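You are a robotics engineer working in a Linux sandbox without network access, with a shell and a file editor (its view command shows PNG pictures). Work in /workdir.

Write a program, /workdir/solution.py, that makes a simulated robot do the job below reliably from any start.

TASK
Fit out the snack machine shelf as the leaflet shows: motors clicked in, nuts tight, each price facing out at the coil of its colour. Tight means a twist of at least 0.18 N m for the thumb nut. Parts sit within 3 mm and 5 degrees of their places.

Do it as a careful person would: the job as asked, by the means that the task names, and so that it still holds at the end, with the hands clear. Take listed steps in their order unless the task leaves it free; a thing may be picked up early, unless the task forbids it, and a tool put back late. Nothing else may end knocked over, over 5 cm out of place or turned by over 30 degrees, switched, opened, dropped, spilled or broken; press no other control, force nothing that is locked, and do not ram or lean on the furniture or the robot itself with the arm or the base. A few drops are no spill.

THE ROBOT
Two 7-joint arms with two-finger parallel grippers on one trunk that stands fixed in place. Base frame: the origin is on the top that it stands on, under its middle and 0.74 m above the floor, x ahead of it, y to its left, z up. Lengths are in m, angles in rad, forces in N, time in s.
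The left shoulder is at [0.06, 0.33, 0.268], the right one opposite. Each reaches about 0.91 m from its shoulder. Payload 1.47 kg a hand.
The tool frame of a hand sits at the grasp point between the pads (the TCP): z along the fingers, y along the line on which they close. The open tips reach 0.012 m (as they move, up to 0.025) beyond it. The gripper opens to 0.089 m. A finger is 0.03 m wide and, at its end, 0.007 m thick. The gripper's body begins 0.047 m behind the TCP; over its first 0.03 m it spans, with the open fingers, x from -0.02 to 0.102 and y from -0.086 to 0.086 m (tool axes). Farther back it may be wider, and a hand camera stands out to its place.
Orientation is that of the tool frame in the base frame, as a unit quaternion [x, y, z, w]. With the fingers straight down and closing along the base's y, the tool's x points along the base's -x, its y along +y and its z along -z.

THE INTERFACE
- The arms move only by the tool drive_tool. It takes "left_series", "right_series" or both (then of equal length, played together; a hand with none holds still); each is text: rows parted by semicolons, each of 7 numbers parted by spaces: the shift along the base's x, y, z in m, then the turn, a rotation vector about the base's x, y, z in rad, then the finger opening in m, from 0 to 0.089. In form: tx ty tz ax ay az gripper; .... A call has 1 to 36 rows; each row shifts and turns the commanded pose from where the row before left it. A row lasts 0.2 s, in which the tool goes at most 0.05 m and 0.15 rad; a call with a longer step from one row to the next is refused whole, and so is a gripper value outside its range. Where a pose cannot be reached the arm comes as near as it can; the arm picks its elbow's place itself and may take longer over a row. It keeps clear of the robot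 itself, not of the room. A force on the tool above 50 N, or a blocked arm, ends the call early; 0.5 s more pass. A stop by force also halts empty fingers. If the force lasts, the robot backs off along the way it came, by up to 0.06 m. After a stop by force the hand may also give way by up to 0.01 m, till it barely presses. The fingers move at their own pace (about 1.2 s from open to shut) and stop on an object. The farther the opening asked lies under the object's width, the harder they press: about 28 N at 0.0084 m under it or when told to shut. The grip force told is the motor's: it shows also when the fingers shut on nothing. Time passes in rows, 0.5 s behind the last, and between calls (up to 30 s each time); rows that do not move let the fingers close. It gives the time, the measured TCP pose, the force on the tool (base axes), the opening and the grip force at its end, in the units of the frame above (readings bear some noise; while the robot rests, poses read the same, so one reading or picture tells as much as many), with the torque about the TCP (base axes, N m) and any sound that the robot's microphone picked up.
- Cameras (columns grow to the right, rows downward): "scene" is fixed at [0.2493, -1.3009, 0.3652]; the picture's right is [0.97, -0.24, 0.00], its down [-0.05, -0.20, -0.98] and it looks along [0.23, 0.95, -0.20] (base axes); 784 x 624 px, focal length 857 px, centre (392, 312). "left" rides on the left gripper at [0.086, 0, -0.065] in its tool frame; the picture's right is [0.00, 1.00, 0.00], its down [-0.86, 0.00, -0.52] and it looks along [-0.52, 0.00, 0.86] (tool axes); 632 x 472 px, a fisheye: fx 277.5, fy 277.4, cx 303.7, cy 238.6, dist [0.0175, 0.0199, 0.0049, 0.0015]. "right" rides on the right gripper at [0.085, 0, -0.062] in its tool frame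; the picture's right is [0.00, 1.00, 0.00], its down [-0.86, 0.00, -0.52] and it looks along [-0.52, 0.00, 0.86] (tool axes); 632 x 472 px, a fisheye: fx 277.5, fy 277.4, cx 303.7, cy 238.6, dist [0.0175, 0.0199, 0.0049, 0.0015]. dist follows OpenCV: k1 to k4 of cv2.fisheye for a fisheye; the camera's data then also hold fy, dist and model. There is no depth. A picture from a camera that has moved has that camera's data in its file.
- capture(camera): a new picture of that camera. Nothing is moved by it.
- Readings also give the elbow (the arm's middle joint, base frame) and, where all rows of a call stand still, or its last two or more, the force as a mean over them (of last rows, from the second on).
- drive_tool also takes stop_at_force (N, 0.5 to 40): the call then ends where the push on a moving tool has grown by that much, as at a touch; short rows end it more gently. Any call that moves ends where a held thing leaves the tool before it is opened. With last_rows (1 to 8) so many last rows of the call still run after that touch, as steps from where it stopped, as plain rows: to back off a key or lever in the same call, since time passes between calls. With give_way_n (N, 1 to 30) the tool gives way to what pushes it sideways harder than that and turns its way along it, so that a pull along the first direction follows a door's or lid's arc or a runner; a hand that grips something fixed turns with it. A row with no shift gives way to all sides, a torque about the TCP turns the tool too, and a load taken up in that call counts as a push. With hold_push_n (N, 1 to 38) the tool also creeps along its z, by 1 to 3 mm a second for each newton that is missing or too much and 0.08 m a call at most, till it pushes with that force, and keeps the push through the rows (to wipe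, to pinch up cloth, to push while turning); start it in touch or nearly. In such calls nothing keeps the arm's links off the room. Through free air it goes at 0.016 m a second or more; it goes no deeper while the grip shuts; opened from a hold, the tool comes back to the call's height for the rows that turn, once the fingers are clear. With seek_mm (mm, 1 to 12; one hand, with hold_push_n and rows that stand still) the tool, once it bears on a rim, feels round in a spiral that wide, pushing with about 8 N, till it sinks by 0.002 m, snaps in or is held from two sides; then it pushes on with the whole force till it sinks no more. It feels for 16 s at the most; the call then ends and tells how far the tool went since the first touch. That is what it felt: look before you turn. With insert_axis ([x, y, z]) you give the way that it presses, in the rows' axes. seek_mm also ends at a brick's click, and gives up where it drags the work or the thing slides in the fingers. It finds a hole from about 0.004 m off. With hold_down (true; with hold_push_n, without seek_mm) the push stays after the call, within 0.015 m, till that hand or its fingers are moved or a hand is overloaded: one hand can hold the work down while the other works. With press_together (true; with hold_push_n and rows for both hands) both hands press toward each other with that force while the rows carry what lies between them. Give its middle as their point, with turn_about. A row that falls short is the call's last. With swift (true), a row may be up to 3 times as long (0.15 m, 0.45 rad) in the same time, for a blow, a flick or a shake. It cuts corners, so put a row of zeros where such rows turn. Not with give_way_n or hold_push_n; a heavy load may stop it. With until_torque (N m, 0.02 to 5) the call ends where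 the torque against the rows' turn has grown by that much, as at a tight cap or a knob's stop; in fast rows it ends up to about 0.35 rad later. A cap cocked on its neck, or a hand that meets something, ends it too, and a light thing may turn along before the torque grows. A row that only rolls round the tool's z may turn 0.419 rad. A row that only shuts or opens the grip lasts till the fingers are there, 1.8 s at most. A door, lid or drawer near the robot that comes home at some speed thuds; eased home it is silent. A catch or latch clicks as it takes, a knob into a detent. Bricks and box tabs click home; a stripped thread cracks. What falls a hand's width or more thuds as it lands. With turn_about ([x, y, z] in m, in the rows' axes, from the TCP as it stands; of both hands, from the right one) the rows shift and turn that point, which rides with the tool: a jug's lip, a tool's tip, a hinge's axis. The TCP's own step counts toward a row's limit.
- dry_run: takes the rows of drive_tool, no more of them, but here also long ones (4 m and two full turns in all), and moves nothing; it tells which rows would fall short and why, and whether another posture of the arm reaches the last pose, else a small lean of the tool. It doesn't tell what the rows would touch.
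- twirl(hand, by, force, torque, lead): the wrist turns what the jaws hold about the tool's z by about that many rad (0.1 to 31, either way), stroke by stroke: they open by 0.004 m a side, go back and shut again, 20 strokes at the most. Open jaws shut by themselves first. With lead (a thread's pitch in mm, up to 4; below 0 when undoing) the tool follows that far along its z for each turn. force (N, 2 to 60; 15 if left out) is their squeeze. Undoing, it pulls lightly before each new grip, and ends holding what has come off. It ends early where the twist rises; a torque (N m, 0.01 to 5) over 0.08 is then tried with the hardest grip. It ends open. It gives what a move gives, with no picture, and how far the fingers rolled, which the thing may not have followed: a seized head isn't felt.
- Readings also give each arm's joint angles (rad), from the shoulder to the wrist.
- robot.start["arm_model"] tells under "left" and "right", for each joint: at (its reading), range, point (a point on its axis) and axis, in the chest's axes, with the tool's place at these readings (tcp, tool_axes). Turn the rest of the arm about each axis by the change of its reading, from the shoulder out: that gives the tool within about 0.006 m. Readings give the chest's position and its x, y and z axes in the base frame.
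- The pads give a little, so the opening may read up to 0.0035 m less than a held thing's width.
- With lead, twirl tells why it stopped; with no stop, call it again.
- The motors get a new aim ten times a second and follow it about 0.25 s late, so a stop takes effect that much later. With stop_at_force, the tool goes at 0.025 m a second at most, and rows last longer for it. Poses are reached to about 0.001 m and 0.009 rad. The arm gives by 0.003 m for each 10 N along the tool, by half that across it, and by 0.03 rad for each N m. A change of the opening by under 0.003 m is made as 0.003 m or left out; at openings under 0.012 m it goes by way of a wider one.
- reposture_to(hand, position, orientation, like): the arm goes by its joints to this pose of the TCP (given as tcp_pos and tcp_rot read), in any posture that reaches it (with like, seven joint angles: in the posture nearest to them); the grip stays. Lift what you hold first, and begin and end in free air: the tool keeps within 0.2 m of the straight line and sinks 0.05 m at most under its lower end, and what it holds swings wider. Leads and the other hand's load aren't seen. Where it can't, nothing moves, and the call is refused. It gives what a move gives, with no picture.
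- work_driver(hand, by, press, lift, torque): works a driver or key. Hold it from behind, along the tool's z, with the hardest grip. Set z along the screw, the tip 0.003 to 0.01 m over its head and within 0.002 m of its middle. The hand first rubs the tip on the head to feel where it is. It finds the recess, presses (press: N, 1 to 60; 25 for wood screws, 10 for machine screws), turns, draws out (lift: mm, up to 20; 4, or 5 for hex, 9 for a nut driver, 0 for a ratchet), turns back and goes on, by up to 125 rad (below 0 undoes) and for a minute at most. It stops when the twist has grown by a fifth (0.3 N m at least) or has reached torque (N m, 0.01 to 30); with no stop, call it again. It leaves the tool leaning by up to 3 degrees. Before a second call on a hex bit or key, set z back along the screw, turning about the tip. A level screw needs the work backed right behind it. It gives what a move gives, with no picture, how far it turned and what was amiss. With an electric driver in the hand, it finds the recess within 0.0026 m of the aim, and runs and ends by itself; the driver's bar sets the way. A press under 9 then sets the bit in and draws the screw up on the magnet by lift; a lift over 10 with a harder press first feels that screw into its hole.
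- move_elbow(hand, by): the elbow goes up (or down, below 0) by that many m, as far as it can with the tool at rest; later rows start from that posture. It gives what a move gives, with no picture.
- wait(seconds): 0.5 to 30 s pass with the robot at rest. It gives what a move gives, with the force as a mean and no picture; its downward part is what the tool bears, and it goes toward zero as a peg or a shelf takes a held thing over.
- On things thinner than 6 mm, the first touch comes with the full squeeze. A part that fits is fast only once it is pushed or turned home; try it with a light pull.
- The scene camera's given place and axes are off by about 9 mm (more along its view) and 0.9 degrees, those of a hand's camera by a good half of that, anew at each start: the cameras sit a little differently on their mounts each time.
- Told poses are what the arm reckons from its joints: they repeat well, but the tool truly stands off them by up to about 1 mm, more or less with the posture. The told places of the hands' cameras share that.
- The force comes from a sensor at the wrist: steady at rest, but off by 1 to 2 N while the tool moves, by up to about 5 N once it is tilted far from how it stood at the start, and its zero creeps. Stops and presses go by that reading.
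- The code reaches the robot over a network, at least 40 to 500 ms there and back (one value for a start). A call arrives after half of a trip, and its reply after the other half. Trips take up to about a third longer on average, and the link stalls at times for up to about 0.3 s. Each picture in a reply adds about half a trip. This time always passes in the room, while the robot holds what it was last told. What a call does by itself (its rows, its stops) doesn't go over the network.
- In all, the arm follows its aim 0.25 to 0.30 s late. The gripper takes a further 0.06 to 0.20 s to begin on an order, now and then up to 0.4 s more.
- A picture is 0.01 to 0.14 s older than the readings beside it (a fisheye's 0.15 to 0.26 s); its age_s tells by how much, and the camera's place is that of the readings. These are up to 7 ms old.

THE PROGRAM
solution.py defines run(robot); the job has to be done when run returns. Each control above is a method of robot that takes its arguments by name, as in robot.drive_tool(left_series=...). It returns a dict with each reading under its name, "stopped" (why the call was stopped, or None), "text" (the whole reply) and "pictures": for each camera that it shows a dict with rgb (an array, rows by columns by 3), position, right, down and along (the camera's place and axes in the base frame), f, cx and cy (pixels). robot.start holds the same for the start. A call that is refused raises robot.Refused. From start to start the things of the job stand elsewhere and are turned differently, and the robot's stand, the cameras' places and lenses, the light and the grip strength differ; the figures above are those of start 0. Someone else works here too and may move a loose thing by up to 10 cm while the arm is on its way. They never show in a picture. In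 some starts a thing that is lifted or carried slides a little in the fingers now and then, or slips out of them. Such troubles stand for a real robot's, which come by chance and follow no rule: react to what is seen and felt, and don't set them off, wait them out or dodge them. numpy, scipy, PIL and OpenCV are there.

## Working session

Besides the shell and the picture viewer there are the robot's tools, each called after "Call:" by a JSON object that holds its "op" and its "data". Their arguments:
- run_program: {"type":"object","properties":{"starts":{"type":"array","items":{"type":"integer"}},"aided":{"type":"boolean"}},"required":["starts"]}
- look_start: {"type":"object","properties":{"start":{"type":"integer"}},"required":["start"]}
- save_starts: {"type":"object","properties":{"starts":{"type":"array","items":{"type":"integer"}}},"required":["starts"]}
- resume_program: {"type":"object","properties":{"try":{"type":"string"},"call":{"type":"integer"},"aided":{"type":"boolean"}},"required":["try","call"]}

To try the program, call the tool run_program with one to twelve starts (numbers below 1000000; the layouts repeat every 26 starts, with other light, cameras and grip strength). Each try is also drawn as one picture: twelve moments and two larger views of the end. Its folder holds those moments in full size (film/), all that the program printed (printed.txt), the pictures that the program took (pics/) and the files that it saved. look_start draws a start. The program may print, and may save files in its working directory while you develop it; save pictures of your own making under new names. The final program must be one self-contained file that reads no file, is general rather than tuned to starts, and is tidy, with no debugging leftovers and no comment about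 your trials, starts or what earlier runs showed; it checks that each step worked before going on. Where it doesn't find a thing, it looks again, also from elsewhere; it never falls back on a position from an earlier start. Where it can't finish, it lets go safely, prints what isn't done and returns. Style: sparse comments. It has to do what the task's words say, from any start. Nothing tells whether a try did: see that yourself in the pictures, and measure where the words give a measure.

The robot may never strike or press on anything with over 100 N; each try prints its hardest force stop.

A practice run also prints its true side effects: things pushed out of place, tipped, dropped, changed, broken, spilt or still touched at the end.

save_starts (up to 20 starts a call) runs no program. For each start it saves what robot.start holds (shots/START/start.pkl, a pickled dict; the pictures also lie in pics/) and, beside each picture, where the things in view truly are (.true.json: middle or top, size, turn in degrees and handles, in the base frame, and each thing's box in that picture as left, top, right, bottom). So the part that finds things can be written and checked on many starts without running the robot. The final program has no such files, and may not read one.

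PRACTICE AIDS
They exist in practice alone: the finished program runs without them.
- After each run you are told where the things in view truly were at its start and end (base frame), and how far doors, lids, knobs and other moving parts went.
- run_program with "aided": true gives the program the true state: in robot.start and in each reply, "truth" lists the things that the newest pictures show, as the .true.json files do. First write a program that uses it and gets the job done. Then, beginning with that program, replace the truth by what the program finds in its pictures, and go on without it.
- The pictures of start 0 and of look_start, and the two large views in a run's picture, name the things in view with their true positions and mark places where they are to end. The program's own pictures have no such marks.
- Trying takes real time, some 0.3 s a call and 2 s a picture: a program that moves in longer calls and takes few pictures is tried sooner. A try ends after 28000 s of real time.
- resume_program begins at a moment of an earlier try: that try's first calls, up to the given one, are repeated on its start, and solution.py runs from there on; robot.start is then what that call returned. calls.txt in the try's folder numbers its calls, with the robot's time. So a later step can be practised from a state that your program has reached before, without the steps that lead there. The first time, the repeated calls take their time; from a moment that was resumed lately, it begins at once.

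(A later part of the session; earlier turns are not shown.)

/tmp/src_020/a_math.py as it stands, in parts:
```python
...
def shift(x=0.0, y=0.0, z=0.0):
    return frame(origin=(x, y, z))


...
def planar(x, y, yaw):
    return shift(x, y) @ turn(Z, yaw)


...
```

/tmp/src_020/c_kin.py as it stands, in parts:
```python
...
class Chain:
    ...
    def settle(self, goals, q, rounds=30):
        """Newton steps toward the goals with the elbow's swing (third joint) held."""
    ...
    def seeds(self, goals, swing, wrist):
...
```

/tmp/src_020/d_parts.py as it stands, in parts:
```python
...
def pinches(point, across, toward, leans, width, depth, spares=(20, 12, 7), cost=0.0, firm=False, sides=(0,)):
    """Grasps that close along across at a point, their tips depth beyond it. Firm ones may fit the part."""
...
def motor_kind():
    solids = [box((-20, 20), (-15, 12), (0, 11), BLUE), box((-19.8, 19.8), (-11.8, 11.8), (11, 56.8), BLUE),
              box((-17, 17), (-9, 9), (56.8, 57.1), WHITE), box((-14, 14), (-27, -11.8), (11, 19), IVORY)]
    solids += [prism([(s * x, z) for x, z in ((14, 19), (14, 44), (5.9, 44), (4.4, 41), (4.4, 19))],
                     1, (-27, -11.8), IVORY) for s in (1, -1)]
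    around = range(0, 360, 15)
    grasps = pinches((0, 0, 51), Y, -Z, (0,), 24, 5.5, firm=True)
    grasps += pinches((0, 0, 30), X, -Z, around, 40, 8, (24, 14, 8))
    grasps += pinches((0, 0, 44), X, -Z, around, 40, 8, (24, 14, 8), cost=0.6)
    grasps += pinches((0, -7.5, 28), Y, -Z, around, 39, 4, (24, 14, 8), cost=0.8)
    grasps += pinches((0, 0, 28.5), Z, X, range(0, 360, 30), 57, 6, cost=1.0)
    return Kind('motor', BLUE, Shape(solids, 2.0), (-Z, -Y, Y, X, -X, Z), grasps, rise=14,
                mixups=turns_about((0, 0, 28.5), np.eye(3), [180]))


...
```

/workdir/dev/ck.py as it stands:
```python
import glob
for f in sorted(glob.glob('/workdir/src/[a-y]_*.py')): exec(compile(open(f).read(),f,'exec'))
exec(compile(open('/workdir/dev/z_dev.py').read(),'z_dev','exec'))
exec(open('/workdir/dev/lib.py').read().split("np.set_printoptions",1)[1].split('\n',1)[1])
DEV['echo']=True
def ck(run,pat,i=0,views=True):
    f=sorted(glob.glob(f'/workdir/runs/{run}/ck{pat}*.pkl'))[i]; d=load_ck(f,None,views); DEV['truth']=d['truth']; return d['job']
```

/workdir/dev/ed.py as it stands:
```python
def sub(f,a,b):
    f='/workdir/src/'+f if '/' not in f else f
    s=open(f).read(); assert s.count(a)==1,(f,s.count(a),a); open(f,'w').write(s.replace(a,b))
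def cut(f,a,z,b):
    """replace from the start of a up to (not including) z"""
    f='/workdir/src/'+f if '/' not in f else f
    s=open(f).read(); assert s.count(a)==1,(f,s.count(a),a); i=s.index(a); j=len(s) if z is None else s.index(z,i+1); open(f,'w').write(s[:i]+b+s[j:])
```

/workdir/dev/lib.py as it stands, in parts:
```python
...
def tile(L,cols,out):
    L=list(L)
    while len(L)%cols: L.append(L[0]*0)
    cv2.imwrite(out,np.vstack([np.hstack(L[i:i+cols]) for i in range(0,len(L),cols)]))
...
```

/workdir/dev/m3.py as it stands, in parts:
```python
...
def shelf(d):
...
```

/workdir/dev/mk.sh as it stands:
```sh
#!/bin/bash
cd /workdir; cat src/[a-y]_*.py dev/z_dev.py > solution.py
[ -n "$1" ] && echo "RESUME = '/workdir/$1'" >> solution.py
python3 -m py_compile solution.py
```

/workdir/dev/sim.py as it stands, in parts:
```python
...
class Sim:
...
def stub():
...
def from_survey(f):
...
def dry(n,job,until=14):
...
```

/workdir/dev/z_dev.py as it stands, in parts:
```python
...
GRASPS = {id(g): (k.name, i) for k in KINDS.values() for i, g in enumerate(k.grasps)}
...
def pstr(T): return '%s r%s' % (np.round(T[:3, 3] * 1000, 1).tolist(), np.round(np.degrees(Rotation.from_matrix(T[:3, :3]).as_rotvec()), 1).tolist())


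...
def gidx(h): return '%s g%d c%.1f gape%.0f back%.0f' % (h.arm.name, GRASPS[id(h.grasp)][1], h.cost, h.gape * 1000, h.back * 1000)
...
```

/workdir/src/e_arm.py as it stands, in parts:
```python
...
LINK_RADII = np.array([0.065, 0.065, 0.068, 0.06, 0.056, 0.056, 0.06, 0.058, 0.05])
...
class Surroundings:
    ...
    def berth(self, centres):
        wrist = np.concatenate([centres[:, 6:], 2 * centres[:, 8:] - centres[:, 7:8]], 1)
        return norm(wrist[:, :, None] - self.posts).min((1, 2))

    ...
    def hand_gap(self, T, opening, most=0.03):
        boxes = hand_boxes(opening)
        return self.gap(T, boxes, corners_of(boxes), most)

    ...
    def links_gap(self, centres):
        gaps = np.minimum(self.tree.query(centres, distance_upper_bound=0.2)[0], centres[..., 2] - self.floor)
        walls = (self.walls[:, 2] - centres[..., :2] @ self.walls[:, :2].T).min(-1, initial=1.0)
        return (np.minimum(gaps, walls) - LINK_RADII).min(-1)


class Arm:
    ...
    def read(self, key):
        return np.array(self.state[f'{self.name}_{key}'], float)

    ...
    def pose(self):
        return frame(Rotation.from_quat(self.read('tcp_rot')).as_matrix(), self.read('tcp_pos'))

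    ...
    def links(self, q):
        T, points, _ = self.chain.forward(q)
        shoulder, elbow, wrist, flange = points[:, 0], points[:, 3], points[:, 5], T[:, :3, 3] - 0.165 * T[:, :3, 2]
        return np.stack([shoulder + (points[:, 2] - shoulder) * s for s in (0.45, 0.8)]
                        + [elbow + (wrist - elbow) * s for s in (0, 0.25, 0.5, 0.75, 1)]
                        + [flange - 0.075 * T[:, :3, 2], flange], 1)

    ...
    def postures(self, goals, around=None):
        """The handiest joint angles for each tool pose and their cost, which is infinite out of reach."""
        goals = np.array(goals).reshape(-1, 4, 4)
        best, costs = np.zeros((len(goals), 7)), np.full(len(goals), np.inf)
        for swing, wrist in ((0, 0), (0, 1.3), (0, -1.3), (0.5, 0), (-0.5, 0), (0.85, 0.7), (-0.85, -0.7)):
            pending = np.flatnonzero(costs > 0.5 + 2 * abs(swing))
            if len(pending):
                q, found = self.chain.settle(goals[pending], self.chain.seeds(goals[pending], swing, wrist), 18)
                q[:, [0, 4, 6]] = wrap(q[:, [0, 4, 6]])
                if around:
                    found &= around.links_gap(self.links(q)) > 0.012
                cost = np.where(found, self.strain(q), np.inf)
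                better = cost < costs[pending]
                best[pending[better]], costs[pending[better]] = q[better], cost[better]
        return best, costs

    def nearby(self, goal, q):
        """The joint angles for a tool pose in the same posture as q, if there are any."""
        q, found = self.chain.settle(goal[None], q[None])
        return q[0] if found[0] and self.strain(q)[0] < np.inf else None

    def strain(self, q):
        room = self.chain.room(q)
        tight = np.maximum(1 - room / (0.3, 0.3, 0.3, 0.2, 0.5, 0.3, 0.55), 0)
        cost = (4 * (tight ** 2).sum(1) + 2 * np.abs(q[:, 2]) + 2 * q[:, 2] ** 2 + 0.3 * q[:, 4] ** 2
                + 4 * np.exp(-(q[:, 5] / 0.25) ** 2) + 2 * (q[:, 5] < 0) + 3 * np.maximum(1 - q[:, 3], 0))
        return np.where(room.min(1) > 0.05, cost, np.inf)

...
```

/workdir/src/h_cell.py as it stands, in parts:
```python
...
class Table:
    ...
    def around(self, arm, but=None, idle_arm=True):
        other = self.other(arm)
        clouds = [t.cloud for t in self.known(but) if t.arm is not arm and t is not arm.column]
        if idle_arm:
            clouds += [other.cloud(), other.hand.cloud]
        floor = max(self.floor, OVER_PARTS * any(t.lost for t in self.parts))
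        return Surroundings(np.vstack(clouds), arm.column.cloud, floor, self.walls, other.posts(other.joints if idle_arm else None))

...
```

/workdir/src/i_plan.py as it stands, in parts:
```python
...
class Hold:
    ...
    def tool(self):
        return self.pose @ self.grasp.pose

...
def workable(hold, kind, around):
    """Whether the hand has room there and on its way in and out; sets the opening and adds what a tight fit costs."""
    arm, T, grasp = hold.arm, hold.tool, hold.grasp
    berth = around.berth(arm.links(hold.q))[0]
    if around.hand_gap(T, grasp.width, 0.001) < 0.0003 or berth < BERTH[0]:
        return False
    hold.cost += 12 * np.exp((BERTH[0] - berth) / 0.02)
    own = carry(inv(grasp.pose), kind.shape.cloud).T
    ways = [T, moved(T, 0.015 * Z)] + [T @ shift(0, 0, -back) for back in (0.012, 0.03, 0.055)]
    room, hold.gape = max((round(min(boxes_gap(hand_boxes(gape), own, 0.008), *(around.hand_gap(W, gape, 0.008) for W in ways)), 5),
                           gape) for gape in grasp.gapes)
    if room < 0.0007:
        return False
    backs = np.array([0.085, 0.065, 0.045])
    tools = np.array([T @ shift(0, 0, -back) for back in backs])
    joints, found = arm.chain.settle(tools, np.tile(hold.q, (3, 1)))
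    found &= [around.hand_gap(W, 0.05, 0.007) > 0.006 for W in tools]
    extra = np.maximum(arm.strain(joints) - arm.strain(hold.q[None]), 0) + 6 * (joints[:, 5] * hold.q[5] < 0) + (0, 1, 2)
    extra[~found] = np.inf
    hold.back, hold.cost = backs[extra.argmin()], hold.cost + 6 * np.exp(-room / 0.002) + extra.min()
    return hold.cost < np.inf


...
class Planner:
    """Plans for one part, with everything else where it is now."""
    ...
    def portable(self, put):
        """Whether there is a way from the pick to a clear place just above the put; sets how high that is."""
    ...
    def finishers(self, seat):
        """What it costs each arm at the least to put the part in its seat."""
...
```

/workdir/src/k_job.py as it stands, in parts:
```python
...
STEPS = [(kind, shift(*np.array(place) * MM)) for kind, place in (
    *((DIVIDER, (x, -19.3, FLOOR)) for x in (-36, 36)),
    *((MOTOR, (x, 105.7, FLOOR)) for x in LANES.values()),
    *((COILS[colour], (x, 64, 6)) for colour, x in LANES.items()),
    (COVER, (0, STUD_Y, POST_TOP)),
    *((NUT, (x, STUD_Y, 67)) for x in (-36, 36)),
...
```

```bash
cut -c1-420 /tmp/a.txt /tmp/b.txt; ps aux | grep sim.py | head; sed -n 80,100p /workdir/dev/sim.py
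```

```text
0 54s div:L6,s0.9/23,v0.9 div:L7,s0.9/23,v0.9 mot:R4 mot:r7,R4 mot:r10,R4 coi:R1 coi:L2 coi:R6 cov:R4 nut:R2 nut:R2 tag:R2,s0.9/23,v0.9 tag:R1,s0.9/23,v0.9 tag:R1,s0.9/23,v0.9
3 64s div:L4,s0.9/25,v0.9 div:L7,s0.9/25,v0.9 mot:r9,R4 mot:r9,R4 mot:r9,R5 coi:R1 coi:R2 coi:R5 cov:R4 nut:R2 nut:R2 tag:R2,s0.9/23,v0.9 tag:R2,s0.9/23,v0.9 tag:R2,s0.9/23,v0.9
5 59s div:L4,s0.9/24,v0.9 div:L7,s0.9/25,v0.9 mot:R4 mot:r15,r9,R4 mot:r8,R5 coi:R2 coi:L2 coi:R6 cov:R3 nut:R2 nut:R2 tag:R1,s0.9/23,v0.9 tag:R2,s0.9/23,v0.9 tag:R1,s0.9/23,v0.9
7 84s div:L3,s0.9/25,v0.9 div:L4,s0.9/25,v0.9 mot:R4 mot:r9,R4 mot:r16,r8,R5 coi:L2 coi:L4 coi:R6 cov:R3 nut:R2 nut:R2 tag:R3,s0.9/23,v0.9 tag:R3,s0.9/23,v0.9 tag:R2,s0.9/23,v0.9
9 174s div:L2,s0.9/24,v0.9 div:R2,[no place to look from],NOSIDE,v0.9 mot:r8,R4 mot:r9,R4 mot:r10,R4 coi:R1 coi:R2 coi:R6 cov:R3 nut:R2 nut:R2 tag:R2,[no place to look from],NOSIDE,v0.9 tag:R3,[no place to look from],NOSIDE,v0.9 tag:R2,[no place to look from],NOSIDE,v0.9
11 67s div:L4,s0.9/24,v0.9 div:L6,s0.9/25,v0.9 mot:r9,R4 mot:r9,R4 mot:r8,R5 coi:R2 coi:L2 coi:R6 cov:R3 nut:R2 nut:R2 tag:R2,s0.9/23,v0.9 tag:R2,s0.9/23,v0.9 tag:R2,s0.9/23,v0.9
1 80s div:L2,s0.9/24,v0.9 div:L2,s0.9/24,v0.9 mot:r8,R4 mot:r10,R4 mot:r16,l10,drive(l h16 l-9 m99),L5,repos(l h30 l-9 m99) coi:R2 coi:L2 coi:R6 cov:R3 nut:R3 nut:R7 tag:R2,s0.9/23,v0.8 tag:R3,s0.9/23,v0.9 tag:R3,s0.8/23,v0.9
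2 61s div:L2,s0.9/24,v0.9 div:L2,s0.9/24,v0.9 mot:R4 mot:r9,R4 mot:r16,r8,drive(r h15 l-33 m99),R5,repos(r h17 l-33 m99) coi:R2 coi:L2 coi:R6 cov:R3 nut:R2 nut:R2 tag:R2,s0.8/23,v0.9 tag:R2,s0.8/23,v0.7 tag:R3,s0.8/27,v0.9
4 99s div:L3,s0.9/24,v0.9 div:L4,s0.9/25,v0.9 mot:r8,R4 mot:r16,r9,R5 mot:r9,R5 coi:L2 coi:L3 coi:R6 cov:R3 nut:R2 nut:R2 tag:R3,s0.9/23,v0.9 tag:R2,s0.9/23,v0.9 tag:R2,s0.9/23,v0.9
6 74s div:L6,s0.6/24,v0.9 div:L9,s0.6/22,v0.9 mot:r11,R4 mot:r8,R4 mot:r8,R4 coi:R2 coi:R3 coi:R6 cov:R3 nut:R1 nut:R6 tag:R2,s0.6/37,v0.9 tag:R2,s0.6/32,v0.6 tag:R3,s0.6/28,v0.6
8 47s div:L2,s0.9/24,v0.9 div:R2,s0.9/24,v0.9 mot:R4 mot:r10,R4 mot:r8,R4 coi:R2 coi:R2 coi:R6 cov:R3 nut:R4 nut:R3 tag:R3,s0.8/23,v0.9 tag:R4,s0.8/27,v0.9 tag:R3,s0.6/23,v0.9
10 1021s div:R2,s0.9/24,v0.9 div:L2,s0.9/24,v0.9 mot:r15,r16,r17,[no way to take it],[cannot find the motor],FAIL mot:[cannot find the motor],[cannot find the motor],[cannot find the motor],[cannot find the motor],[cannot find the motor],FAIL mot:[cannot find the motor],[cannot find the motor],[cannot find the motor],[cannot find the motor],[cannot find the motor],FAIL coi:R2 coi:R3 coi:R6 cov:R4 nut:R9 nut:R3 tag:R2
12 106s div:L4,s0.9/25,v0.9 div:L5,s0.9/25,v0.9 mot:r12,R4 mot:r14,r8,R4 mot:r9,R5 coi:L2 coi:L4 coi:R6 cov:R3 nut:R2 nut:R2 tag:R4,s0.7/23,v0.9 tag:R3,s0.9/23,v0.9 tag:R3,s0.9/23,v0.9
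agent     6893  0.0  0.0   7696  3160 ?        S    16:40   0:00 timeout 1500 python3 dev/sim.py 1 2
agent     7113  0.0  0.0   4320  2676 ?        S    17:04   0:00 grep sim.py
            for _ in range(5):
                try: job.attempt(kind,seat)
                except Snag as e: print(e)
                if STEPS[job.done%14][1] is not seat: break
            else: raise Snag
        except Snag as e:
            r.notes=r.notes[:6]+['FAIL']; c=[t for t in tb.parts if t.kind is kind and t.seat is None]
            for a in tb.arms.values():
                if a.load: a.load.arm=None; a.load=None
            if c: c[0].seat=seat; c[0].pose=tb.shelf.pose@seat; c[0].lost=False; c[0].checked=True
            else: break
        out.append(kind.name.split()[-1][:3]+':'+','.join(r.notes))
    builtins.print=pr; print(n,'%.0fs'%(time.time()-t0),*out,flush=True)
if __name__=='__main__':
    stub()
    for f in SURVEYS[int(sys.argv[1])::int(sys.argv[2])]: dry(*from_survey(f))
```

```bash
cd /workdir; pkill -f sim.py; cat > dev/t14.py <<'EOF'
__name__='x'
exec(open('/workdir/dev/sim.py').read())
stub()
f=[f for f in SURVEYS if 'start10/' in f][0]
n,job=from_survey(f); dry(n,job,2); tb=job.table
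kind,seat=STEPS[2]; seated=tb.shelf.pose@seat; print(pstr(seated))
th=[t for t in tb.parts if t.kind is kind][0]; pl=Planner(tb,th)
for arm,ar in pl.arounds.items():
    for g in kind.grasps[:2]:
        T=seated@g.pose
        for swing in (0,.4,-.4,.85,-.85,1.2,-1.2):
            q,ok=arm.chain.settle(T[None],arm.chain.seeds(T[None],swing,0),30); print(arm.name,swing,ok,q[0],arm.strain(q),ar.berth(arm.links(q)),ar.links_gap(arm.links(q)))
EOF
OMP_NUM_THREADS=1 python3 dev/t14.py
```

```text
10 13s div:R2,s0.9/24,v0.9 div:L2,s0.9/24,v0.9
[259.7, -359.4, 5.8] r[0.0, 0.0, 87.0]
left 0 [ True] [ 1.29  1.18  0.    0.64  0.    1.32 -0.33] [1.07] [0.19] [0.05]
left 0.4 [ True] [ 1.16  1.21  0.4   0.63 -0.38  1.35 -0.23] [2.28] [0.2] [0.06]
left -0.4 [ True] [ 1.42  1.21 -0.4   0.63  0.38  1.35 -0.44] [2.28] [0.18] [0.05]
left 0.85 [ True] [ 1.05  1.3   0.85  0.59 -0.82  1.44 -0.13] [4.57] [0.2] [0.07]
left -0.85 [ True] [ 1.52  1.3  -0.85  0.59  0.82  1.44 -0.54] [4.57] [0.18] [0.04]
left 1.2 [ True] [ 1.01  1.39  1.2   0.56 -1.16  1.54 -0.09] [6.99] [0.2] [0.07]
left -1.2 [ True] [ 1.57  1.38 -1.2   0.57  1.16  1.54 -0.58] [6.99] [0.17] [0.03]
left 0 [ True] [1.29 1.18 0.   0.64 0.   1.32 2.81] [2.29] [0.19] [0.05]
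left 0.4 [ True] [ 1.16  1.21  0.4   0.63 -0.38  1.35  2.91] [4.51] [0.2] [0.06]
left -0.4 [ True] [ 1.42  1.21 -0.4   0.63  0.38  1.35  2.7 ] [2.78] [0.18] [0.05]
left 0.85 [ True] [ 1.05  1.3   0.85  0.59 -0.82  1.44  3.01] [inf] [0.2] [0.07]
left -0.85 [ True] [ 1.52  1.3  -0.85  0.59  0.82  1.44  2.61] [4.7] [0.18] [0.04]
left 1.2 [ True] [ 1.01  1.39  1.2   0.56 -1.16  1.54  3.05] [inf] [0.2] [0.07]
left -1.2 [ True] [ 1.57  1.39 -1.2   0.56  1.16  1.54  2.56] [7.03] [0.17] [0.03]
right 0 [ True] [-0.15 -0.78  0.    3.15  0.    0.77  1.48] [inf] [0.69] [0.12]
right 0.4 [ True] [-0.4  -0.81  0.4   3.14  0.4   0.82  1.22] [inf] [0.67] [0.12]
right -0.4 [ True] [ 0.11 -0.81 -0.4   3.14 -0.4   0.82  1.73] [inf] [0.71] [0.12]
right 0.85 [ True] [-0.74 -0.98  0.85  3.09  0.83  1.01  0.93] [5.17] [0.66] [0.06]
right -0.85 [ True] [ 0.45 -0.98 -0.85  3.09 -0.83  1.01  2.03] [5.18] [0.72] [0.12]
right 1.2 [ True] [-1.07 -1.45  1.2   3.04  1.19  1.49  0.65] [6.33] [0.65] [-0.03]
right -1.2 [ True] [ 0.77 -1.45 -1.2   3.04 -1.19  1.49  2.3 ] [6.34] [0.72] [0.12]
right 0 [ True] [-0.15 -0.78  0.    3.15 -0.    0.78 -1.66] [inf] [0.69] [0.12]
right 0.4 [ True] [-0.4  -0.81  0.4   3.14  0.4   0.82 -1.92] [inf] [0.67] [0.12]
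right -0.4 [ True] [ 0.11 -0.81 -0.4   3.14 -0.4   0.82 -1.41] [inf] [0.71] [0.12]
right 0.85 [ True] [-0.74 -0.98  0.85  3.09  0.83  1.01 -2.22] [5.18] [0.66] [0.06]
right -0.85 [ True] [ 0.45 -0.98 -0.85  3.09 -0.83  1.01 -1.11] [5.19] [0.72] [0.12]
right 1.2 [ True] [-1.07 -1.45  1.2   3.04  1.19  1.49 -2.49] [6.34] [0.65] [-0.03]
right -1.2 [ True] [ 0.77 -1.45 -1.2   3.04 -1.19  1.49 -0.84] [6.34] [0.72] [0.12]
```

```bash
cd /workdir; cat > dev/t14.py <<'EOF'
__name__='x'
exec(open('/workdir/dev/sim.py').read())
stub()
f=[f for f in SURVEYS if 'start10/' in f][0]
n,job=from_survey(f); dry(n,job,2); tb=job.table
kind,seat=STEPS[2]; seated=tb.shelf.pose@seat; print(pstr(seated))
th=[t for t in tb.parts if t.kind is kind][0]; pl=Planner(tb,th)
print(pl.finishers(seated))
th.pose=planar(.55,.02,1.5); pl=Planner(tb,th)
picks=pl.picks(th.pose,[g for g in kind.grasps if g.firm],16); print([gidx(p) for p in picks])
puts=pl.puts([(p,seated,0) for p in picks])
for p in puts:
    ok=workable(p,kind,pl.arounds[p.arm]); print(p.arm.name,p.q,ok,p.cost,p.back)
    tools=np.array([p.tool@shift(0,0,-b) for b in (.085,.065,.045,.02)]); j,fo=p.arm.chain.settle(tools,np.tile(p.q,(4,1))); print(j,fo,p.arm.strain(j))
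    if ok: print(pl.portable(p),p.lift)
EOF
OMP_NUM_THREADS=1 python3 dev/t14.py
```

```text
10 13s div:R2,s0.9/24,v0.9 div:L2,s0.9/24,v0.9
[259.7, -359.4, 5.8] r[0.0, 0.0, 87.0]
{<x.Arm object at 0x7f8953893e00>: np.float64(10.314084113913392), <x.Arm object at 0x7f8952fe6850>: np.float64(6.519431205796111)}
['left g1 c1.4 gape44 back85', 'left g0 c1.4 gape44 back85', 'right g0 c1.4 gape44 back85', 'right g1 c1.4 gape44 back85']
left [ 1.29  1.18  0.    0.64  0.    1.32 -0.33] True 13.37804722232229 0.045
[[ 1.29  1.24  0.    0.29  0.    1.6  -0.33]
 [ 1.29  1.21  0.    0.4   0.    1.52 -0.33]
 [ 1.29  1.24  0.    0.4   0.    1.5  -0.33]
 [ 1.29  1.18  0.    0.58  0.    1.38 -0.33]] [False False  True  True] [2.13 1.8  1.8  1.25]
False 0.052000000000000005
left [1.29 1.18 0.   0.64 0.   1.32 2.81] True 14.5884584156076 0.045
[[1.29 1.24 0.   0.29 0.   1.6  2.81]
 [1.29 1.21 0.   0.4  0.   1.52 2.81]
 [1.29 1.24 0.   0.4  0.   1.5  2.81]
 [1.29 1.18 0.   0.58 0.   1.38 2.81]] [False False  True  True] [3.34 3.01 3.01 2.47]
False 0.052000000000000005
right [-0.74 -0.98  0.85  3.09  0.83  1.01  0.93] True 9.704500126890576 0.085
[[-1.19 -1.51  0.85  2.89  0.86  1.68  0.62]
 [-1.03 -1.37  0.85  2.95  0.83  1.5   0.74]
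 [-0.91 -1.26  0.85  3.    0.82  1.35  0.81]
 [-0.8  -1.11  0.85  3.06  0.82  1.16  0.89]] [ True  True  True  True] [3.36 3.35 3.55 4.35]
False 0.052000000000000005
right [-0.74 -0.98  0.85  3.09  0.83  1.01 -2.22] True 9.717373672071552 0.085
[[-1.19 -1.52  0.85  2.89  0.86  1.68 -2.52]
 [-1.03 -1.37  0.85  2.95  0.83  1.5  -2.4 ]
 [-0.91 -1.26  0.85  3.    0.82  1.35 -2.33]
 [-0.8  -1.11  0.85  3.06  0.82  1.16 -2.26]] [ True  True  True  True] [3.37 3.35 3.55 4.36]
False 0.052000000000000005
```

```bash
cd /workdir; cat > /tmp/e1.py <<'EOF'
exec(open('/workdir/dev/ed.py').read())
sub('d_parts.py', """    grasps += pinches((0, 0, 28.5), Z, X, range(0, 360, 30), 57, 6, cost=1.0)
""", """    grasps += pinches((0, 0, 28.5), Z, X, range(0, 360, 30), 57, 6, cost=1.0)
    grasps += pinches((0, 0, 50), Y, -Z, (-15, 15), 24, 5.5, cost=2.0, firm=True)
""")
EOF
python3 /tmp/e1.py; cat > dev/t14.py <<'EOF'
__name__='x'
exec(open('/workdir/dev/sim.py').read())
stub()
f=[f for f in SURVEYS if 'start10/' in f][0]
n,job=from_survey(f); dry(n,job,2); tb=job.table
kind,seat=STEPS[2]; seated=tb.shelf.pose@seat; print(pstr(seated))
th=[t for t in tb.parts if t.kind is kind][0]; pl=Planner(tb,th)
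print(pl.finishers(seated))
th.pose=planar(.55,.02,1.5); pl=Planner(tb,th)
picks=pl.picks(th.pose,[g for g in kind.grasps if g.firm],16); print([gidx(p) for p in picks])
puts=pl.puts([(p,seated,0) for p in picks])
for p in puts:
    ok=workable(p,kind,pl.arounds[p.arm]); print(p.arm.name,GRASPS[id(p.grasp)],p.q,ok,p.cost,p.back,p.gape)
    if ok:
        print(pl.portable(p),p.lift); a=p.arm; q=a.nearby(p.hover,p.q); print(q, None if q is None else pl.arounds[a].links_gap(a.links(q)), p.pick.reached)
EOF
OMP_NUM_THREADS=1 python3 dev/t14.py
```

```text
10 13s div:R2,s0.9/24,v0.9 div:L2,s0.9/24,v0.9
[259.7, -359.4, 5.8] r[0.0, 0.0, 87.0]
{<x.Arm object at 0x7fdc5cc33e00>: np.float64(10.313679993797635), <x.Arm object at 0x7fdc5c35e850>: np.float64(6.519455702445773)}
['left g1 c1.4 gape44 back85', 'left g0 c1.4 gape44 back85', 'right g0 c1.4 gape44 back85', 'right g1 c1.4 gape44 back85']
left ('motor', 0) [ 1.29  1.18  0.    0.64  0.    1.32 -0.33] True 13.37804722232229 0.045 0.044
False 0.052000000000000005
None None None
left ('motor', 1) [1.29 1.18 0.   0.64 0.   1.32 2.81] True 14.5884584156076 0.045 0.044
False 0.052000000000000005
None None None
right ('motor', 0) [-0.74 -0.98  0.85  3.09  0.83  1.01  0.93] True 9.704500126890576 0.085 0.044
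False 0.052000000000000005
[-0.95 -1.3   0.85  2.99  0.82  1.4   0.79] [-0.] None
right ('motor', 1) [-0.74 -0.98  0.85  3.09  0.83  1.01 -2.22] True 9.717373672071552 0.085 0.044
False 0.052000000000000005
[-0.95 -1.3   0.85  2.99  0.82  1.4  -2.35] [-0.] None
```

```bash
cd /workdir; cat > /tmp/e1.py <<'EOF'
exec(open('/workdir/dev/ed.py').read())
sub('d_parts.py', "pinches((0, 0, 50), Y, -Z, (-15, 15), 24, 5.5, cost=2.0, firm=True)", "pinches((0, 0, 53), Y, -Z, (-12, 12), 24, 4.5, cost=2.0, firm=True)")
sub('e_arm.py', """                if around:
                    found &= around.links_gap(self.links(q)) > 0.012
                cost = np.where(found, self.strain(q), np.inf)
""", """                gap = around.links_gap(self.links(q)) if around else 1.0
                cost = np.where(found & (gap > 0.012), self.strain(q) + 3 * np.exp(-np.abs(gap) / 0.025), np.inf)
""")
EOF
python3 /tmp/e1.py; OMP_NUM_THREADS=1 python3 dev/t14.py
```

```text
10 15s div:R2,s0.9/24,v0.9 div:R2,s0.9/24,v0.9
[259.7, -359.4, 5.8] r[0.0, 0.0, 87.0]
{<x.Arm object at 0x7f613966be00>: np.float64(7.268264224700495), <x.Arm object at 0x7f6138d8e850>: np.float64(5.90059111723777)}
['left g1 c1.4 gape44 back85', 'left g0 c1.4 gape44 back85', 'left g173 c3.9 gape44 back85', 'left g172 c3.9 gape44 back85', 'left g171 c4.0 gape44 back85', 'left g170 c4.0 gape44 back85', 'right g0 c1.4 gape44 back85', 'right g1 c1.4 gape44 back85', 'right g172 c3.9 gape44 back85', 'right g173 c3.9 gape44 back85', 'right g170 c4.0 gape44 back85', 'right g171 c4.0 gape44 back85']
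left ('motor', 0) [ 1.29  1.18  0.    0.64  0.    1.32 -0.33] True 13.731366109739842 0.045 0.044
False 0.052000000000000005
None None None
left ('motor', 1) [1.29 1.18 0.   0.64 0.   1.32 2.81] True 14.941709870341022 0.045 0.044
False 0.052000000000000005
None None None
left ('motor', 172) [ 1.27  0.87  0.    1.24  0.1   0.83 -0.41] True 10.465502199154948 0.085 0.044
True 0.052000000000000005
[ 1.27  0.81  0.    1.2   0.09  0.94 -0.4 ] [0.07] True
left ('motor', 173) [1.27 0.87 0.   1.24 0.1  0.83 2.73] True 11.14520461666618 0.085 0.044
True 0.052000000000000005
[1.27 0.81 0.   1.2  0.09 0.94 2.74] [0.07] True
right ('motor', 170) [-0.34 -0.71  0.    3.1   0.27  0.83  1.09] True 9.212697659847223 0.085 0.044
True 0.052000000000000005
[-0.37 -0.88  0.    3.01  0.23  1.08  1.14] [0.24] True
right ('motor', 171) [-0.34 -0.71  0.    3.1   0.27  0.83 -2.05] True 9.225705600658095 0.085 0.044
True 0.052000000000000005
[-0.37 -0.88  0.    3.01  0.23  1.09 -2.  ] [0.24] True
right ('motor', 0) [ 0.45 -0.98 -0.85  3.09 -0.83  1.01  2.03] True 9.754610393568335 0.085 0.044
True 0.052000000000000005
[ 0.66 -1.3  -0.85  2.99 -0.82  1.4   2.16] [0.24] True
right ('motor', 1) [ 0.45 -0.98 -0.85  3.09 -0.83  1.01 -1.11] True 9.76707834434675 0.085 0.044
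True 0.052000000000000005
[ 0.66 -1.3  -0.85  2.99 -0.82  1.4  -0.98] [0.24] True
right ('motor', 172) [ 0.43 -0.82 -0.5   3.1  -0.71  0.96  2.17] True 10.952112489027783 0.085 0.044
True 0.052000000000000005
[ 0.56 -1.03 -0.5   3.01 -0.66  1.26  2.18] [0.24] True
right ('motor', 173) [ 0.43 -0.82 -0.5   3.1  -0.71  0.96 -0.97] True 10.965059228776243 0.085 0.044
True 0.052000000000000005
[ 0.56 -1.03 -0.5   3.01 -0.66  1.26 -0.96] [0.24] True
```

```bash
cd /workdir; cat > dev/t15.py <<'EOF'
__name__='x'
exec(open('/workdir/dev/sim.py').read())
stub()
_chk=Sim.check
def chk(s,h,poses,qs,what):
    n=len(s.notes); _chk(s,h,poses,qs,what)
    if len(s.notes)>n:
        a=s.tb.arms[h]; ar=s.tb.around(a,getattr(s,'target',None)); c=a.links(np.array(qs)); g=ar.tree.query(c)[0]-LINK_RADII; i,j=np.unravel_index(g.argmin(),g.shape)
        sys.stdout.write('%s %d/%d link%d %s near %s q %s q0 %s\n'%(s.notes[-1],i,len(qs),j,c[i,j],ar.tree.data[ar.tree.query(c[i,j])[1]],qs[i],qs[0]))
Sim.check=chk
for n in sys.argv[1:]:
    dry(*from_survey([f for f in SURVEYS if f'start{n}/' in f][0]),5)
EOF
export OMP_NUM_THREADS=1; (timeout 500 python3 dev/t15.py 2 1 > /tmp/a.txt 2>&1 & timeout 500 python3 dev/t15.py 10 > /tmp/b.txt 2>&1; wait); cat /tmp/a.txt /tmp/b.txt
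```

```text
2 45s div:L2,s0.9/24,v0.9 div:L2,s0.9/24,v0.9 mot:R4 mot:r9,R4 mot:r16,r9,R5
drive(l h16 l-9 m99) 0/14 link8 [0.55 0.54 0.12] near [0.45 0.4  0.02] q [-0.5   0.72  0.    1.81  1.12  1.24 -2.51] q0 [-0.5   0.72  0.    1.81  1.12  1.24 -2.51]
repos(l h30 l-9 m99) 39/40 link8 [0.6  0.39 0.32] near [0.7  0.18 0.26] q [-0.1   0.31  0.    1.86 -0.    0.97  0.22] q0 [-0.63  0.68  0.    1.76  1.    1.36 -2.46]
1 58s div:L2,s0.9/24,v0.9 div:L2,s0.9/24,v0.9 mot:r8,R4 mot:r11,R4 mot:r17,l10,drive(l h16 l-9 m99),L5,repos(l h30 l-9 m99)
10 52s div:R2,s0.9/24,v0.9 div:R2,s0.9/24,v0.9 mot:r16,R9 mot:r17,r19,R8 mot:r9,R5
```

```bash
cd /workdir; cat > /tmp/e1.py <<'EOF'
exec(open('/workdir/dev/ed.py').read())
sub('i_plan.py', "    found &= [around.hand_gap(W, 0.05, 0.007) > 0.006 for W in tools]\n", "    found &= (around.links_gap(arm.links(joints)) > 0.005) & [around.hand_gap(W, 0.05, 0.007) > 0.006 for W in tools]\n")
EOF
python3 /tmp/e1.py; dev/mk.sh
```

```text
(no output)
```

Call:
{"op": "run_program", "data": {"starts": [36,35,32,39,40,41], "aided": true}}

```text
start 36: the program ran to its end; ended at 1356 s after 515 calls; force stops 0; side effects: none; picture: runs/021_start36/film.png
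truly, at the start (base frame, m): snack machine shelf middle [0.369, -0.293, 0.039], turned 87.0 degrees; lane divider middle [0.448, 0.2, 0.036], turned -117.0 degrees; lane divider middle [0.428, 0.16, 0.036], turned -117.0 degrees; red snack coil middle [0.376, -0.046, 0.028], turned -88.0 degrees; red price tag middle [0.407, -0.558, 0.021], turned -83.0 degrees; yellow snack coil middle [0.352, 0.047, 0.028], turned -84.0 degrees; yellow price tag middle [0.298, -0.572, 0.021], turned -83.0 degrees; green snack coil middle [0.369, -0.13, 0.028], turned -90.0 degrees; green price tag middle [0.352, -0.565, 0.021], turned -83.0 degrees; motor cover middle [0.484, -0.535, 0.011], turned -86.0 degrees; coil motor middle [0.152, -0.399, 0.02], turned -153.0 degrees; coil motor middle [0.236, -0.463, 0.02], turned 109.0 degrees; coil motor middle [0.407, -0.474, 0.02], turned -98.0 degrees; thumb nut middle [0.131, -0.533, 0.008], turned 66.0 degrees; thumb nut middle [0.391, -0.657, 0.008], turned 113.0 degrees; leaflet middle [0.667, -0.321, 0.133], turned -88.0 degrees
truly, at the end (base frame, m): snack machine shelf middle [0.368, -0.293, 0.039], turned 87.0 degrees; lane divider middle [0.389, -0.258, 0.034], turned 87.0 degrees; lane divider middle [0.386, -0.329, 0.034], turned 88.0 degrees; red snack coil middle [0.371, -0.366, 0.034], turned 87.0 degrees; red price tag middle [0.485, -0.37, 0.026], turned 87.0 degrees; yellow snack coil middle [0.374, -0.293, 0.034], turned 88.0 degrees; yellow price tag middle [0.488, -0.298, 0.026], turned 87.0 degrees; green snack coil middle [0.377, -0.222, 0.034], turned 87.0 degrees; green price tag middle [0.492, -0.227, 0.026], turned 87.0 degrees; motor cover middle [0.267, -0.287, 0.074], turned -93.0 degrees;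 coil motor middle [0.273, -0.216, 0.035], turned 87.0 degrees; coil motor middle [0.267, -0.36, 0.035], turned 87.0 degrees; coil motor middle [0.27, -0.288, 0.035], turned 87.0 degrees; thumb nut middle [0.265, -0.324, 0.075], turned 78.0 degrees; thumb nut middle [0.268, -0.252, 0.075], turned 160.0 degrees; leaflet middle [0.667, -0.321, 0.133], turned -88.0 degrees
No side view: no place to look from
green price tag: stopped in row 6 (right hand): the held thing left the tool; the commanded pose is now the measured one
All parts are fitted.

start 35: the program ran to its end; ended at 1257 s after 458 calls; force stops 0; side effects: none; picture: runs/021_start35/film.png
truly, at the start (base frame, m): snack machine shelf middle [0.406, -0.304, 0.039], turned -90.0 degrees; lane divider middle [0.444, 0.181, 0.036], turned -74.0 degrees; lane divider middle [0.456, 0.138, 0.036], turned -74.0 degrees; red snack coil middle [0.435, -0.051, 0.028], turned -90.0 degrees; red price tag middle [0.311, -0.583, 0.021], turned -85.0 degrees; yellow snack coil middle [0.349, 0.03, 0.028], turned -91.0 degrees; yellow price tag middle [0.202, -0.593, 0.021], turned -85.0 degrees; green snack coil middle [0.415, -0.128, 0.028], turned 91.0 degrees; green price tag middle [0.257, -0.588, 0.021], turned -85.0 degrees; motor cover middle [0.518, -0.646, 0.011], turned -111.0 degrees; coil motor middle [0.215, -0.466, 0.02], turned 42.0 degrees; coil motor middle [0.318, -0.495, 0.02], turned -64.0 degrees; coil motor middle [0.501, -0.467, 0.02], turned -13.0 degrees; thumb nut middle [0.342, -0.777, 0.008], turned -170.0 degrees; thumb nut middle [0.318, -0.663, 0.008], turned 139.0 degrees; divider rack middle [0.45, 0.16, 0.011], turned -74.0 degrees
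truly, at the end (base frame, m): snack machine shelf middle [0.406, -0.304, 0.039], turned -90.0 degrees; lane divider middle [0.387, -0.34, 0.034], turned -90.0 degrees; lane divider middle [0.387, -0.268, 0.034], turned -90.0 degrees; red snack coil middle [0.401, -0.232, 0.034], turned -90.0 degrees; red price tag middle [0.286, -0.231, 0.026], turned -90.0 degrees; yellow snack coil middle [0.401, -0.303, 0.034], turned -90.0 degrees; yellow price tag middle [0.286, -0.303, 0.026], turned -90.0 degrees; green snack coil middle [0.4, -0.376, 0.034], turned -90.0 degrees; green price tag middle [0.286, -0.375, 0.026], turned -90.0 degrees; motor cover middle [0.507, -0.305, 0.074], turned -89.0 degrees; coil motor middle [0.504, -0.376, 0.035], turned -90.0 degrees; coil motor middle [0.504, -0.304, 0.035], turned -90.0 degrees; coil motor middle [0.504, -0.232, 0.035], turned -90.0 degrees; thumb nut middle [0.507, -0.34, 0.075], turned -161.0 degrees; thumb nut middle [0.508, -0.268, 0.075], turned 130.0 degrees; price tag holder middle [0.256, -0.588, 0.008], turned -85.0 degrees
All parts are fitted.

start 32: the program ran to its end; ended at 596 s after 301 calls; force stops 0; side effects: none; picture: runs/021_start32/film.png
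truly, at the start (base frame, m): snack machine shelf middle [0.431, -0.143, 0.039], turned 139.0 degrees; lane divider middle [0.109, 0.214, 0.036], turned -49.0 degrees; lane divider middle [0.137, 0.181, 0.036], turned -49.0 degrees; red snack coil middle [0.222, 0.017, 0.028], turned -45.0 degrees; red price tag middle [0.654, -0.383, 0.021], turned -60.0 degrees; yellow snack coil middle [0.165, 0.08, 0.028], turned -49.0 degrees; yellow price tag middle [0.559, -0.438, 0.021], turned -60.0 degrees; green snack coil middle [0.313, -0.015, 0.028], turned -51.0 degrees; green price tag middle [0.607, -0.41, 0.021], turned -60.0 degrees; motor cover middle [0.702, -0.238, 0.011], turned -41.0 degrees; coil motor middle [0.354, -0.349, 0.02], turned 99.0 degrees; coil motor middle [0.478, -0.368, 0.02], turned 138.0 degrees; coil motor middle [0.608, -0.262, 0.02], turned -167.0 degrees; thumb nut middle [0.457, -0.449, 0.008], turned -94.0 degrees; thumb nut middle [0.779, -0.4, 0.008], turned 130.0 degrees; leaflet middle [0.618, 0.052, 0.133], turned -45.0 degrees
truly, at the end (base frame, m): snack machine shelf middle [0.431, -0.143, 0.039], turned 139.0 degrees; lane divider middle [0.416, -0.105, 0.034], turned 139.0 degrees; lane divider middle [0.47, -0.152, 0.034], turned 139.0 degrees; red snack coil middle [0.222, 0.017, 0.028], turned -45.0 degrees; red price tag middle [0.654, -0.383, 0.021], turned -60.0 degrees; yellow snack coil middle [0.165, 0.08, 0.028], turned -49.0 degrees; yellow price tag middle [0.559, -0.438, 0.021], turned -60.0 degrees; green snack coil middle [0.313, -0.015, 0.028], turned -51.0 degrees; green price tag middle [0.607, -0.41, 0.021], turned -60.0 degrees; motor cover middle [0.702, -0.238, 0.011], turned -41.0 degrees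; coil motor middle [0.375, -0.615, 0.02], turned 151.0 degrees; coil motor middle [0.42, -0.264, 0.035], turned 139.0 degrees; coil motor middle [0.366, -0.217, 0.035], turned 139.0 degrees; thumb nut middle [0.457, -0.449, 0.008], turned -94.0 degrees; thumb nut middle [0.779, -0.4, 0.008], turned 130.0 degrees; price tag holder middle [0.607, -0.41, 0.008], turned -60.0 degrees
motor: stopped (right hand): the held thing left the tool; the commanded pose is now the measured one
motor: no way to take it
motor: no way to take it
motor: no way to take it
motor: no way to take it
motor: no way to take it
motor: no way to take it
motor: no way to take it
motor: no way to take it
motor: no way to take it
motor: no way to take it
motor: no way to take it
motor: no way to take it
motor: no way to take it
motor: no way to take it
Stopped: the motor cannot be fitted
Not done: motor, red coil, yellow coil, green coil, cover, thumb nut, thumb nut, red price tag, yellow price tag, green price tag

start 39: the program ran to its end; ended at 159 s after 62 calls; force stops 0; side effects: none; picture: runs/021_start39/film.png
truly, at the start (base frame, m): snack machine shelf middle [0.323, -0.088, 0.039], turned -44.0 degrees; lane divider middle [-0.089, 0.177, 0.036], turned -11.0 degrees; red snack coil middle [0.151, 0.087, 0.028], turned -45.0 degrees; red price tag middle [0.542, -0.291, 0.021], turned -62.0 degrees; yellow snack coil middle [0.107, 0.165, 0.028], turned -51.0 degrees; yellow price tag middle [0.445, -0.343, 0.021], turned -62.0 degrees; green snack coil middle [0.189, 0.01, 0.028], turned -47.0 degrees; green price tag middle [0.494, -0.317, 0.021], turned -62.0 degrees; motor cover middle [0.693, -0.219, 0.011], turned 78.0 degrees; coil motor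 middle [0.317, -0.392, 0.02], turned -135.0 degrees; coil motor middle [0.364, -0.283, 0.02], turned -129.0 degrees; coil motor middle [0.505, -0.143, 0.02], turned 145.0 degrees; thumb nut middle [0.313, -0.484, 0.008], turned 36.0 degrees; thumb nut middle [0.602, -0.431, 0.008], turned 136.0 degrees; leaflet middle [0.518, 0.128, 0.133], turned -50.0 degrees; price tag holder middle [0.494, -0.317, 0.008], turned -62.0 degrees
truly, at the end (base frame, m): snack machine shelf middle [0.323, -0.088, 0.039], turned -44.0 degrees; lane divider middle [-0.089, 0.177, 0.036], turned -11.0 degrees; lane divider middle [-0.046, 0.168, 0.036], turned -11.0 degrees; red snack coil middle [0.151, 0.087, 0.028], turned -45.0 degrees; red price tag middle [0.542, -0.291, 0.021], turned -62.0 degrees; yellow snack coil middle [0.107, 0.165, 0.028], turned -51.0 degrees; yellow price tag middle [0.445, -0.343, 0.021], turned -62.0 degrees; green snack coil middle [0.189, 0.01, 0.028], turned -47.0 degrees; green price tag middle [0.494, -0.317, 0.021], turned -62.0 degrees; motor cover middle [0.693, -0.219, 0.011], turned 78.0 degrees; coil motor middle [0.317, -0.392, 0.02], turned -135.0 degrees; coil motor middle [0.364, -0.283, 0.02], turned -129.0 degrees; coil motor middle [0.505, -0.143, 0.02], turned 145.0 degrees; thumb nut middle [0.313, -0.484, 0.008], turned 36.0 degrees; thumb nut middle [0.602, -0.431, 0.008], turned 136.0 degrees; divider rack middle [-0.067, 0.172, 0.011], turned -11.0 degrees
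Stopped: stopped (left hand): the arm was blocked (forearm on something outside); the commanded pose is now the measured one
Not done: divider, divider, motor, motor, motor, red coil, yellow coil, green coil, cover, thumb nut, thumb nut, red price tag, yellow price tag, green price tag

start 40: the program ran to its end; ended at 1120 s after 522 calls; force stops 0; side effects: pressed on wall west with the arm or base; picture: runs/021_start40/film.png
truly, at the start (base frame, m): snack machine shelf middle [0.403, -0.163, 0.039], turned -45.0 degrees; lane divider middle [0.066, 0.184, 0.036], turned -70.0 degrees; lane divider middle [0.081, 0.143, 0.036], turned -70.0 degrees; red snack coil middle [0.222, 0.017, 0.028], turned -45.0 degrees; red price tag middle [0.551, -0.426, 0.021], turned -36.0 degrees; yellow snack coil middle [0.183, 0.1, 0.028], turned -38.0 degrees; yellow price tag middle [0.487, -0.515, 0.021], turned -36.0 degrees; green snack coil middle [0.285, -0.033, 0.028], turned -42.0 degrees; green price tag middle [0.519, -0.471, 0.021], turned -36.0 degrees; motor cover middle [0.741, -0.208, 0.011], turned 51.0 degrees; coil motor middle [0.27, -0.406, 0.02], turned 107.0 degrees; coil motor middle [0.458, -0.401, 0.02], turned 135.0 degrees; coil motor middle [0.591, -0.237, 0.02], turned 22.0 degrees; thumb nut middle [0.628, -0.461, 0.008], turned -48.0 degrees; thumb nut middle [0.589, -0.363, 0.008], turned 146.0 degrees; leaflet middle [0.6, 0.04, 0.133], turned -39.0 degrees
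truly, at the end (base frame, m): snack machine shelf middle [0.403, -0.163, 0.039], turned -45.0 degrees; lane divider middle [0.416, -0.201, 0.034], turned -45.0 degrees; lane divider middle [0.364, -0.151, 0.034], turned -45.0 degrees; red snack coil middle [0.348, -0.116, 0.034], turned -45.0 degrees; red price tag middle [0.551, -0.426, 0.021], turned -36.0 degrees; yellow snack coil middle [0.331, 0.162, 0.028], turned -84.0 degrees; yellow price tag middle [0.487, -0.515, 0.021], turned -36.0 degrees; green snack coil middle [0.301, -0.056, 0.028], turned -43.0 degrees; green price tag middle [0.519, -0.471, 0.021], turned -36.0 degrees; motor cover middle [0.741, -0.208, 0.011], turned 51.0 degrees; coil motor middle [0.524, -0.144, 0.035], turned -45.0 degrees; coil motor middle [0.473, -0.093, 0.035], turned -45.0 degrees; coil motor middle [0.422, -0.042, 0.035], turned -45.0 degrees; thumb nut middle [0.628, -0.461, 0.008], turned -48.0 degrees; thumb nut middle [0.589, -0.363, 0.008], turned 146.0 degrees; leaflet middle [0.6, 0.04, 0.133], turned -39.0 degrees
motor: something has moved
yellow coil: stopped in row 4 (right hand): the held thing left the tool; the commanded pose is now the measured one
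yellow coil: stopped (left hand): the arm was blocked (forearm on something outside); the commanded pose is now the measured one
yellow coil: stopped (left hand): the arm was blocked (forearm on something outside); the commanded pose is now the measured one
yellow coil: stopped (left hand): the arm was blocked (forearm on something outside); the commanded pose is now the measured one
yellow coil: stopped (left hand): the arm was blocked (forearm on something outside); the commanded pose is now the measured one
yellow coil: stopped (left hand): the arm was blocked (forearm on something outside); the commanded pose is now the measured one
yellow coil: something has moved
yellow coil: stopped (left hand): the arm was blocked (forearm on something outside); the commanded pose is now the measured one
yellow coil: stopped in row 4 (left hand): the held thing left the tool; the commanded pose is now the measured one
yellow coil: stopped (left hand): the arm was blocked (forearm on something outside); the commanded pose is now the measured one
yellow coil: stopped (left hand): the arm was blocked (forearm on something outside); the commanded pose is now the measured one
yellow coil: stopped in row 11 (left hand): the held thing left the tool; the commanded pose is now the measured one
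yellow coil: something has moved
Stopped: the yellow coil cannot be fitted
Not done: yellow coil, green coil, cover, thumb nut, thumb nut, red price tag, yellow price tag, green price tag

start 41: the program ran to its end; ended at 1159 s after 432 calls; force stops 0; side effects: none; picture: runs/021_start41/film.png
truly, at the start (base frame, m): snack machine shelf middle [0.412, -0.288, 0.039], turned -89.0 degrees; lane divider middle [0.462, 0.195, 0.036], turned -119.0 degrees; lane divider middle [0.441, 0.156, 0.036], turned -119.0 degrees; red snack coil middle [0.373, -0.043, 0.028], turned -92.0 degrees; red price tag middle [0.359, -0.542, 0.021], turned -92.0 degrees; yellow snack coil middle [0.414, 0.045, 0.028], turned -98.0 degrees; yellow price tag middle [0.25, -0.538, 0.021], turned -92.0 degrees; green snack coil middle [0.394, -0.125, 0.028], turned -91.0 degrees; green price tag middle [0.304, -0.54, 0.021], turned -92.0 degrees; motor cover middle [0.513, -0.625, 0.011], turned -90.0 degrees; coil motor middle [0.171, -0.554, 0.02], turned 90.0 degrees; coil motor middle [0.237, -0.445, 0.02], turned 73.0 degrees; coil motor middle [0.393, -0.443, 0.029], turned -80.0 degrees; thumb nut middle [0.233, -0.708, 0.008], turned -167.0 degrees; thumb nut middle [0.205, -0.648, 0.008], turned -91.0 degrees; divider rack middle [0.451, 0.175, 0.011], turned -119.0 degrees
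truly, at the end (base frame, m): snack machine shelf middle [0.412, -0.288, 0.039], turned -89.0 degrees; lane divider middle [0.394, -0.324, 0.034], turned -89.0 degrees; lane divider middle [0.392, -0.252, 0.034], turned -89.0 degrees; red snack coil middle [0.404, -0.215, 0.034], turned -89.0 degrees; red price tag middle [0.29, -0.219, 0.026], turned -89.0 degrees; yellow snack coil middle [0.406, -0.288, 0.034], turned -89.0 degrees; yellow price tag middle [0.291, -0.291, 0.026], turned -89.0 degrees; green snack coil middle [0.409, -0.359, 0.034], turned -89.0 degrees; green price tag middle [0.293, -0.362, 0.026], turned -89.0 degrees; motor cover middle [0.514, -0.286, 0.074], turned -88.0 degrees; coil motor middle [0.512, -0.357, 0.035], turned -89.0 degrees; coil motor middle [0.51, -0.285, 0.035], turned -89.0 degrees; coil motor middle [0.508, -0.213, 0.035], turned -89.0 degrees; thumb nut middle [0.514, -0.321, 0.075], turned -116.0 degrees; thumb nut middle [0.513, -0.249, 0.075], turned -6.0 degrees; price tag holder middle [0.304, -0.54, 0.008], turned -95.0 degrees
All parts are fitted.
```

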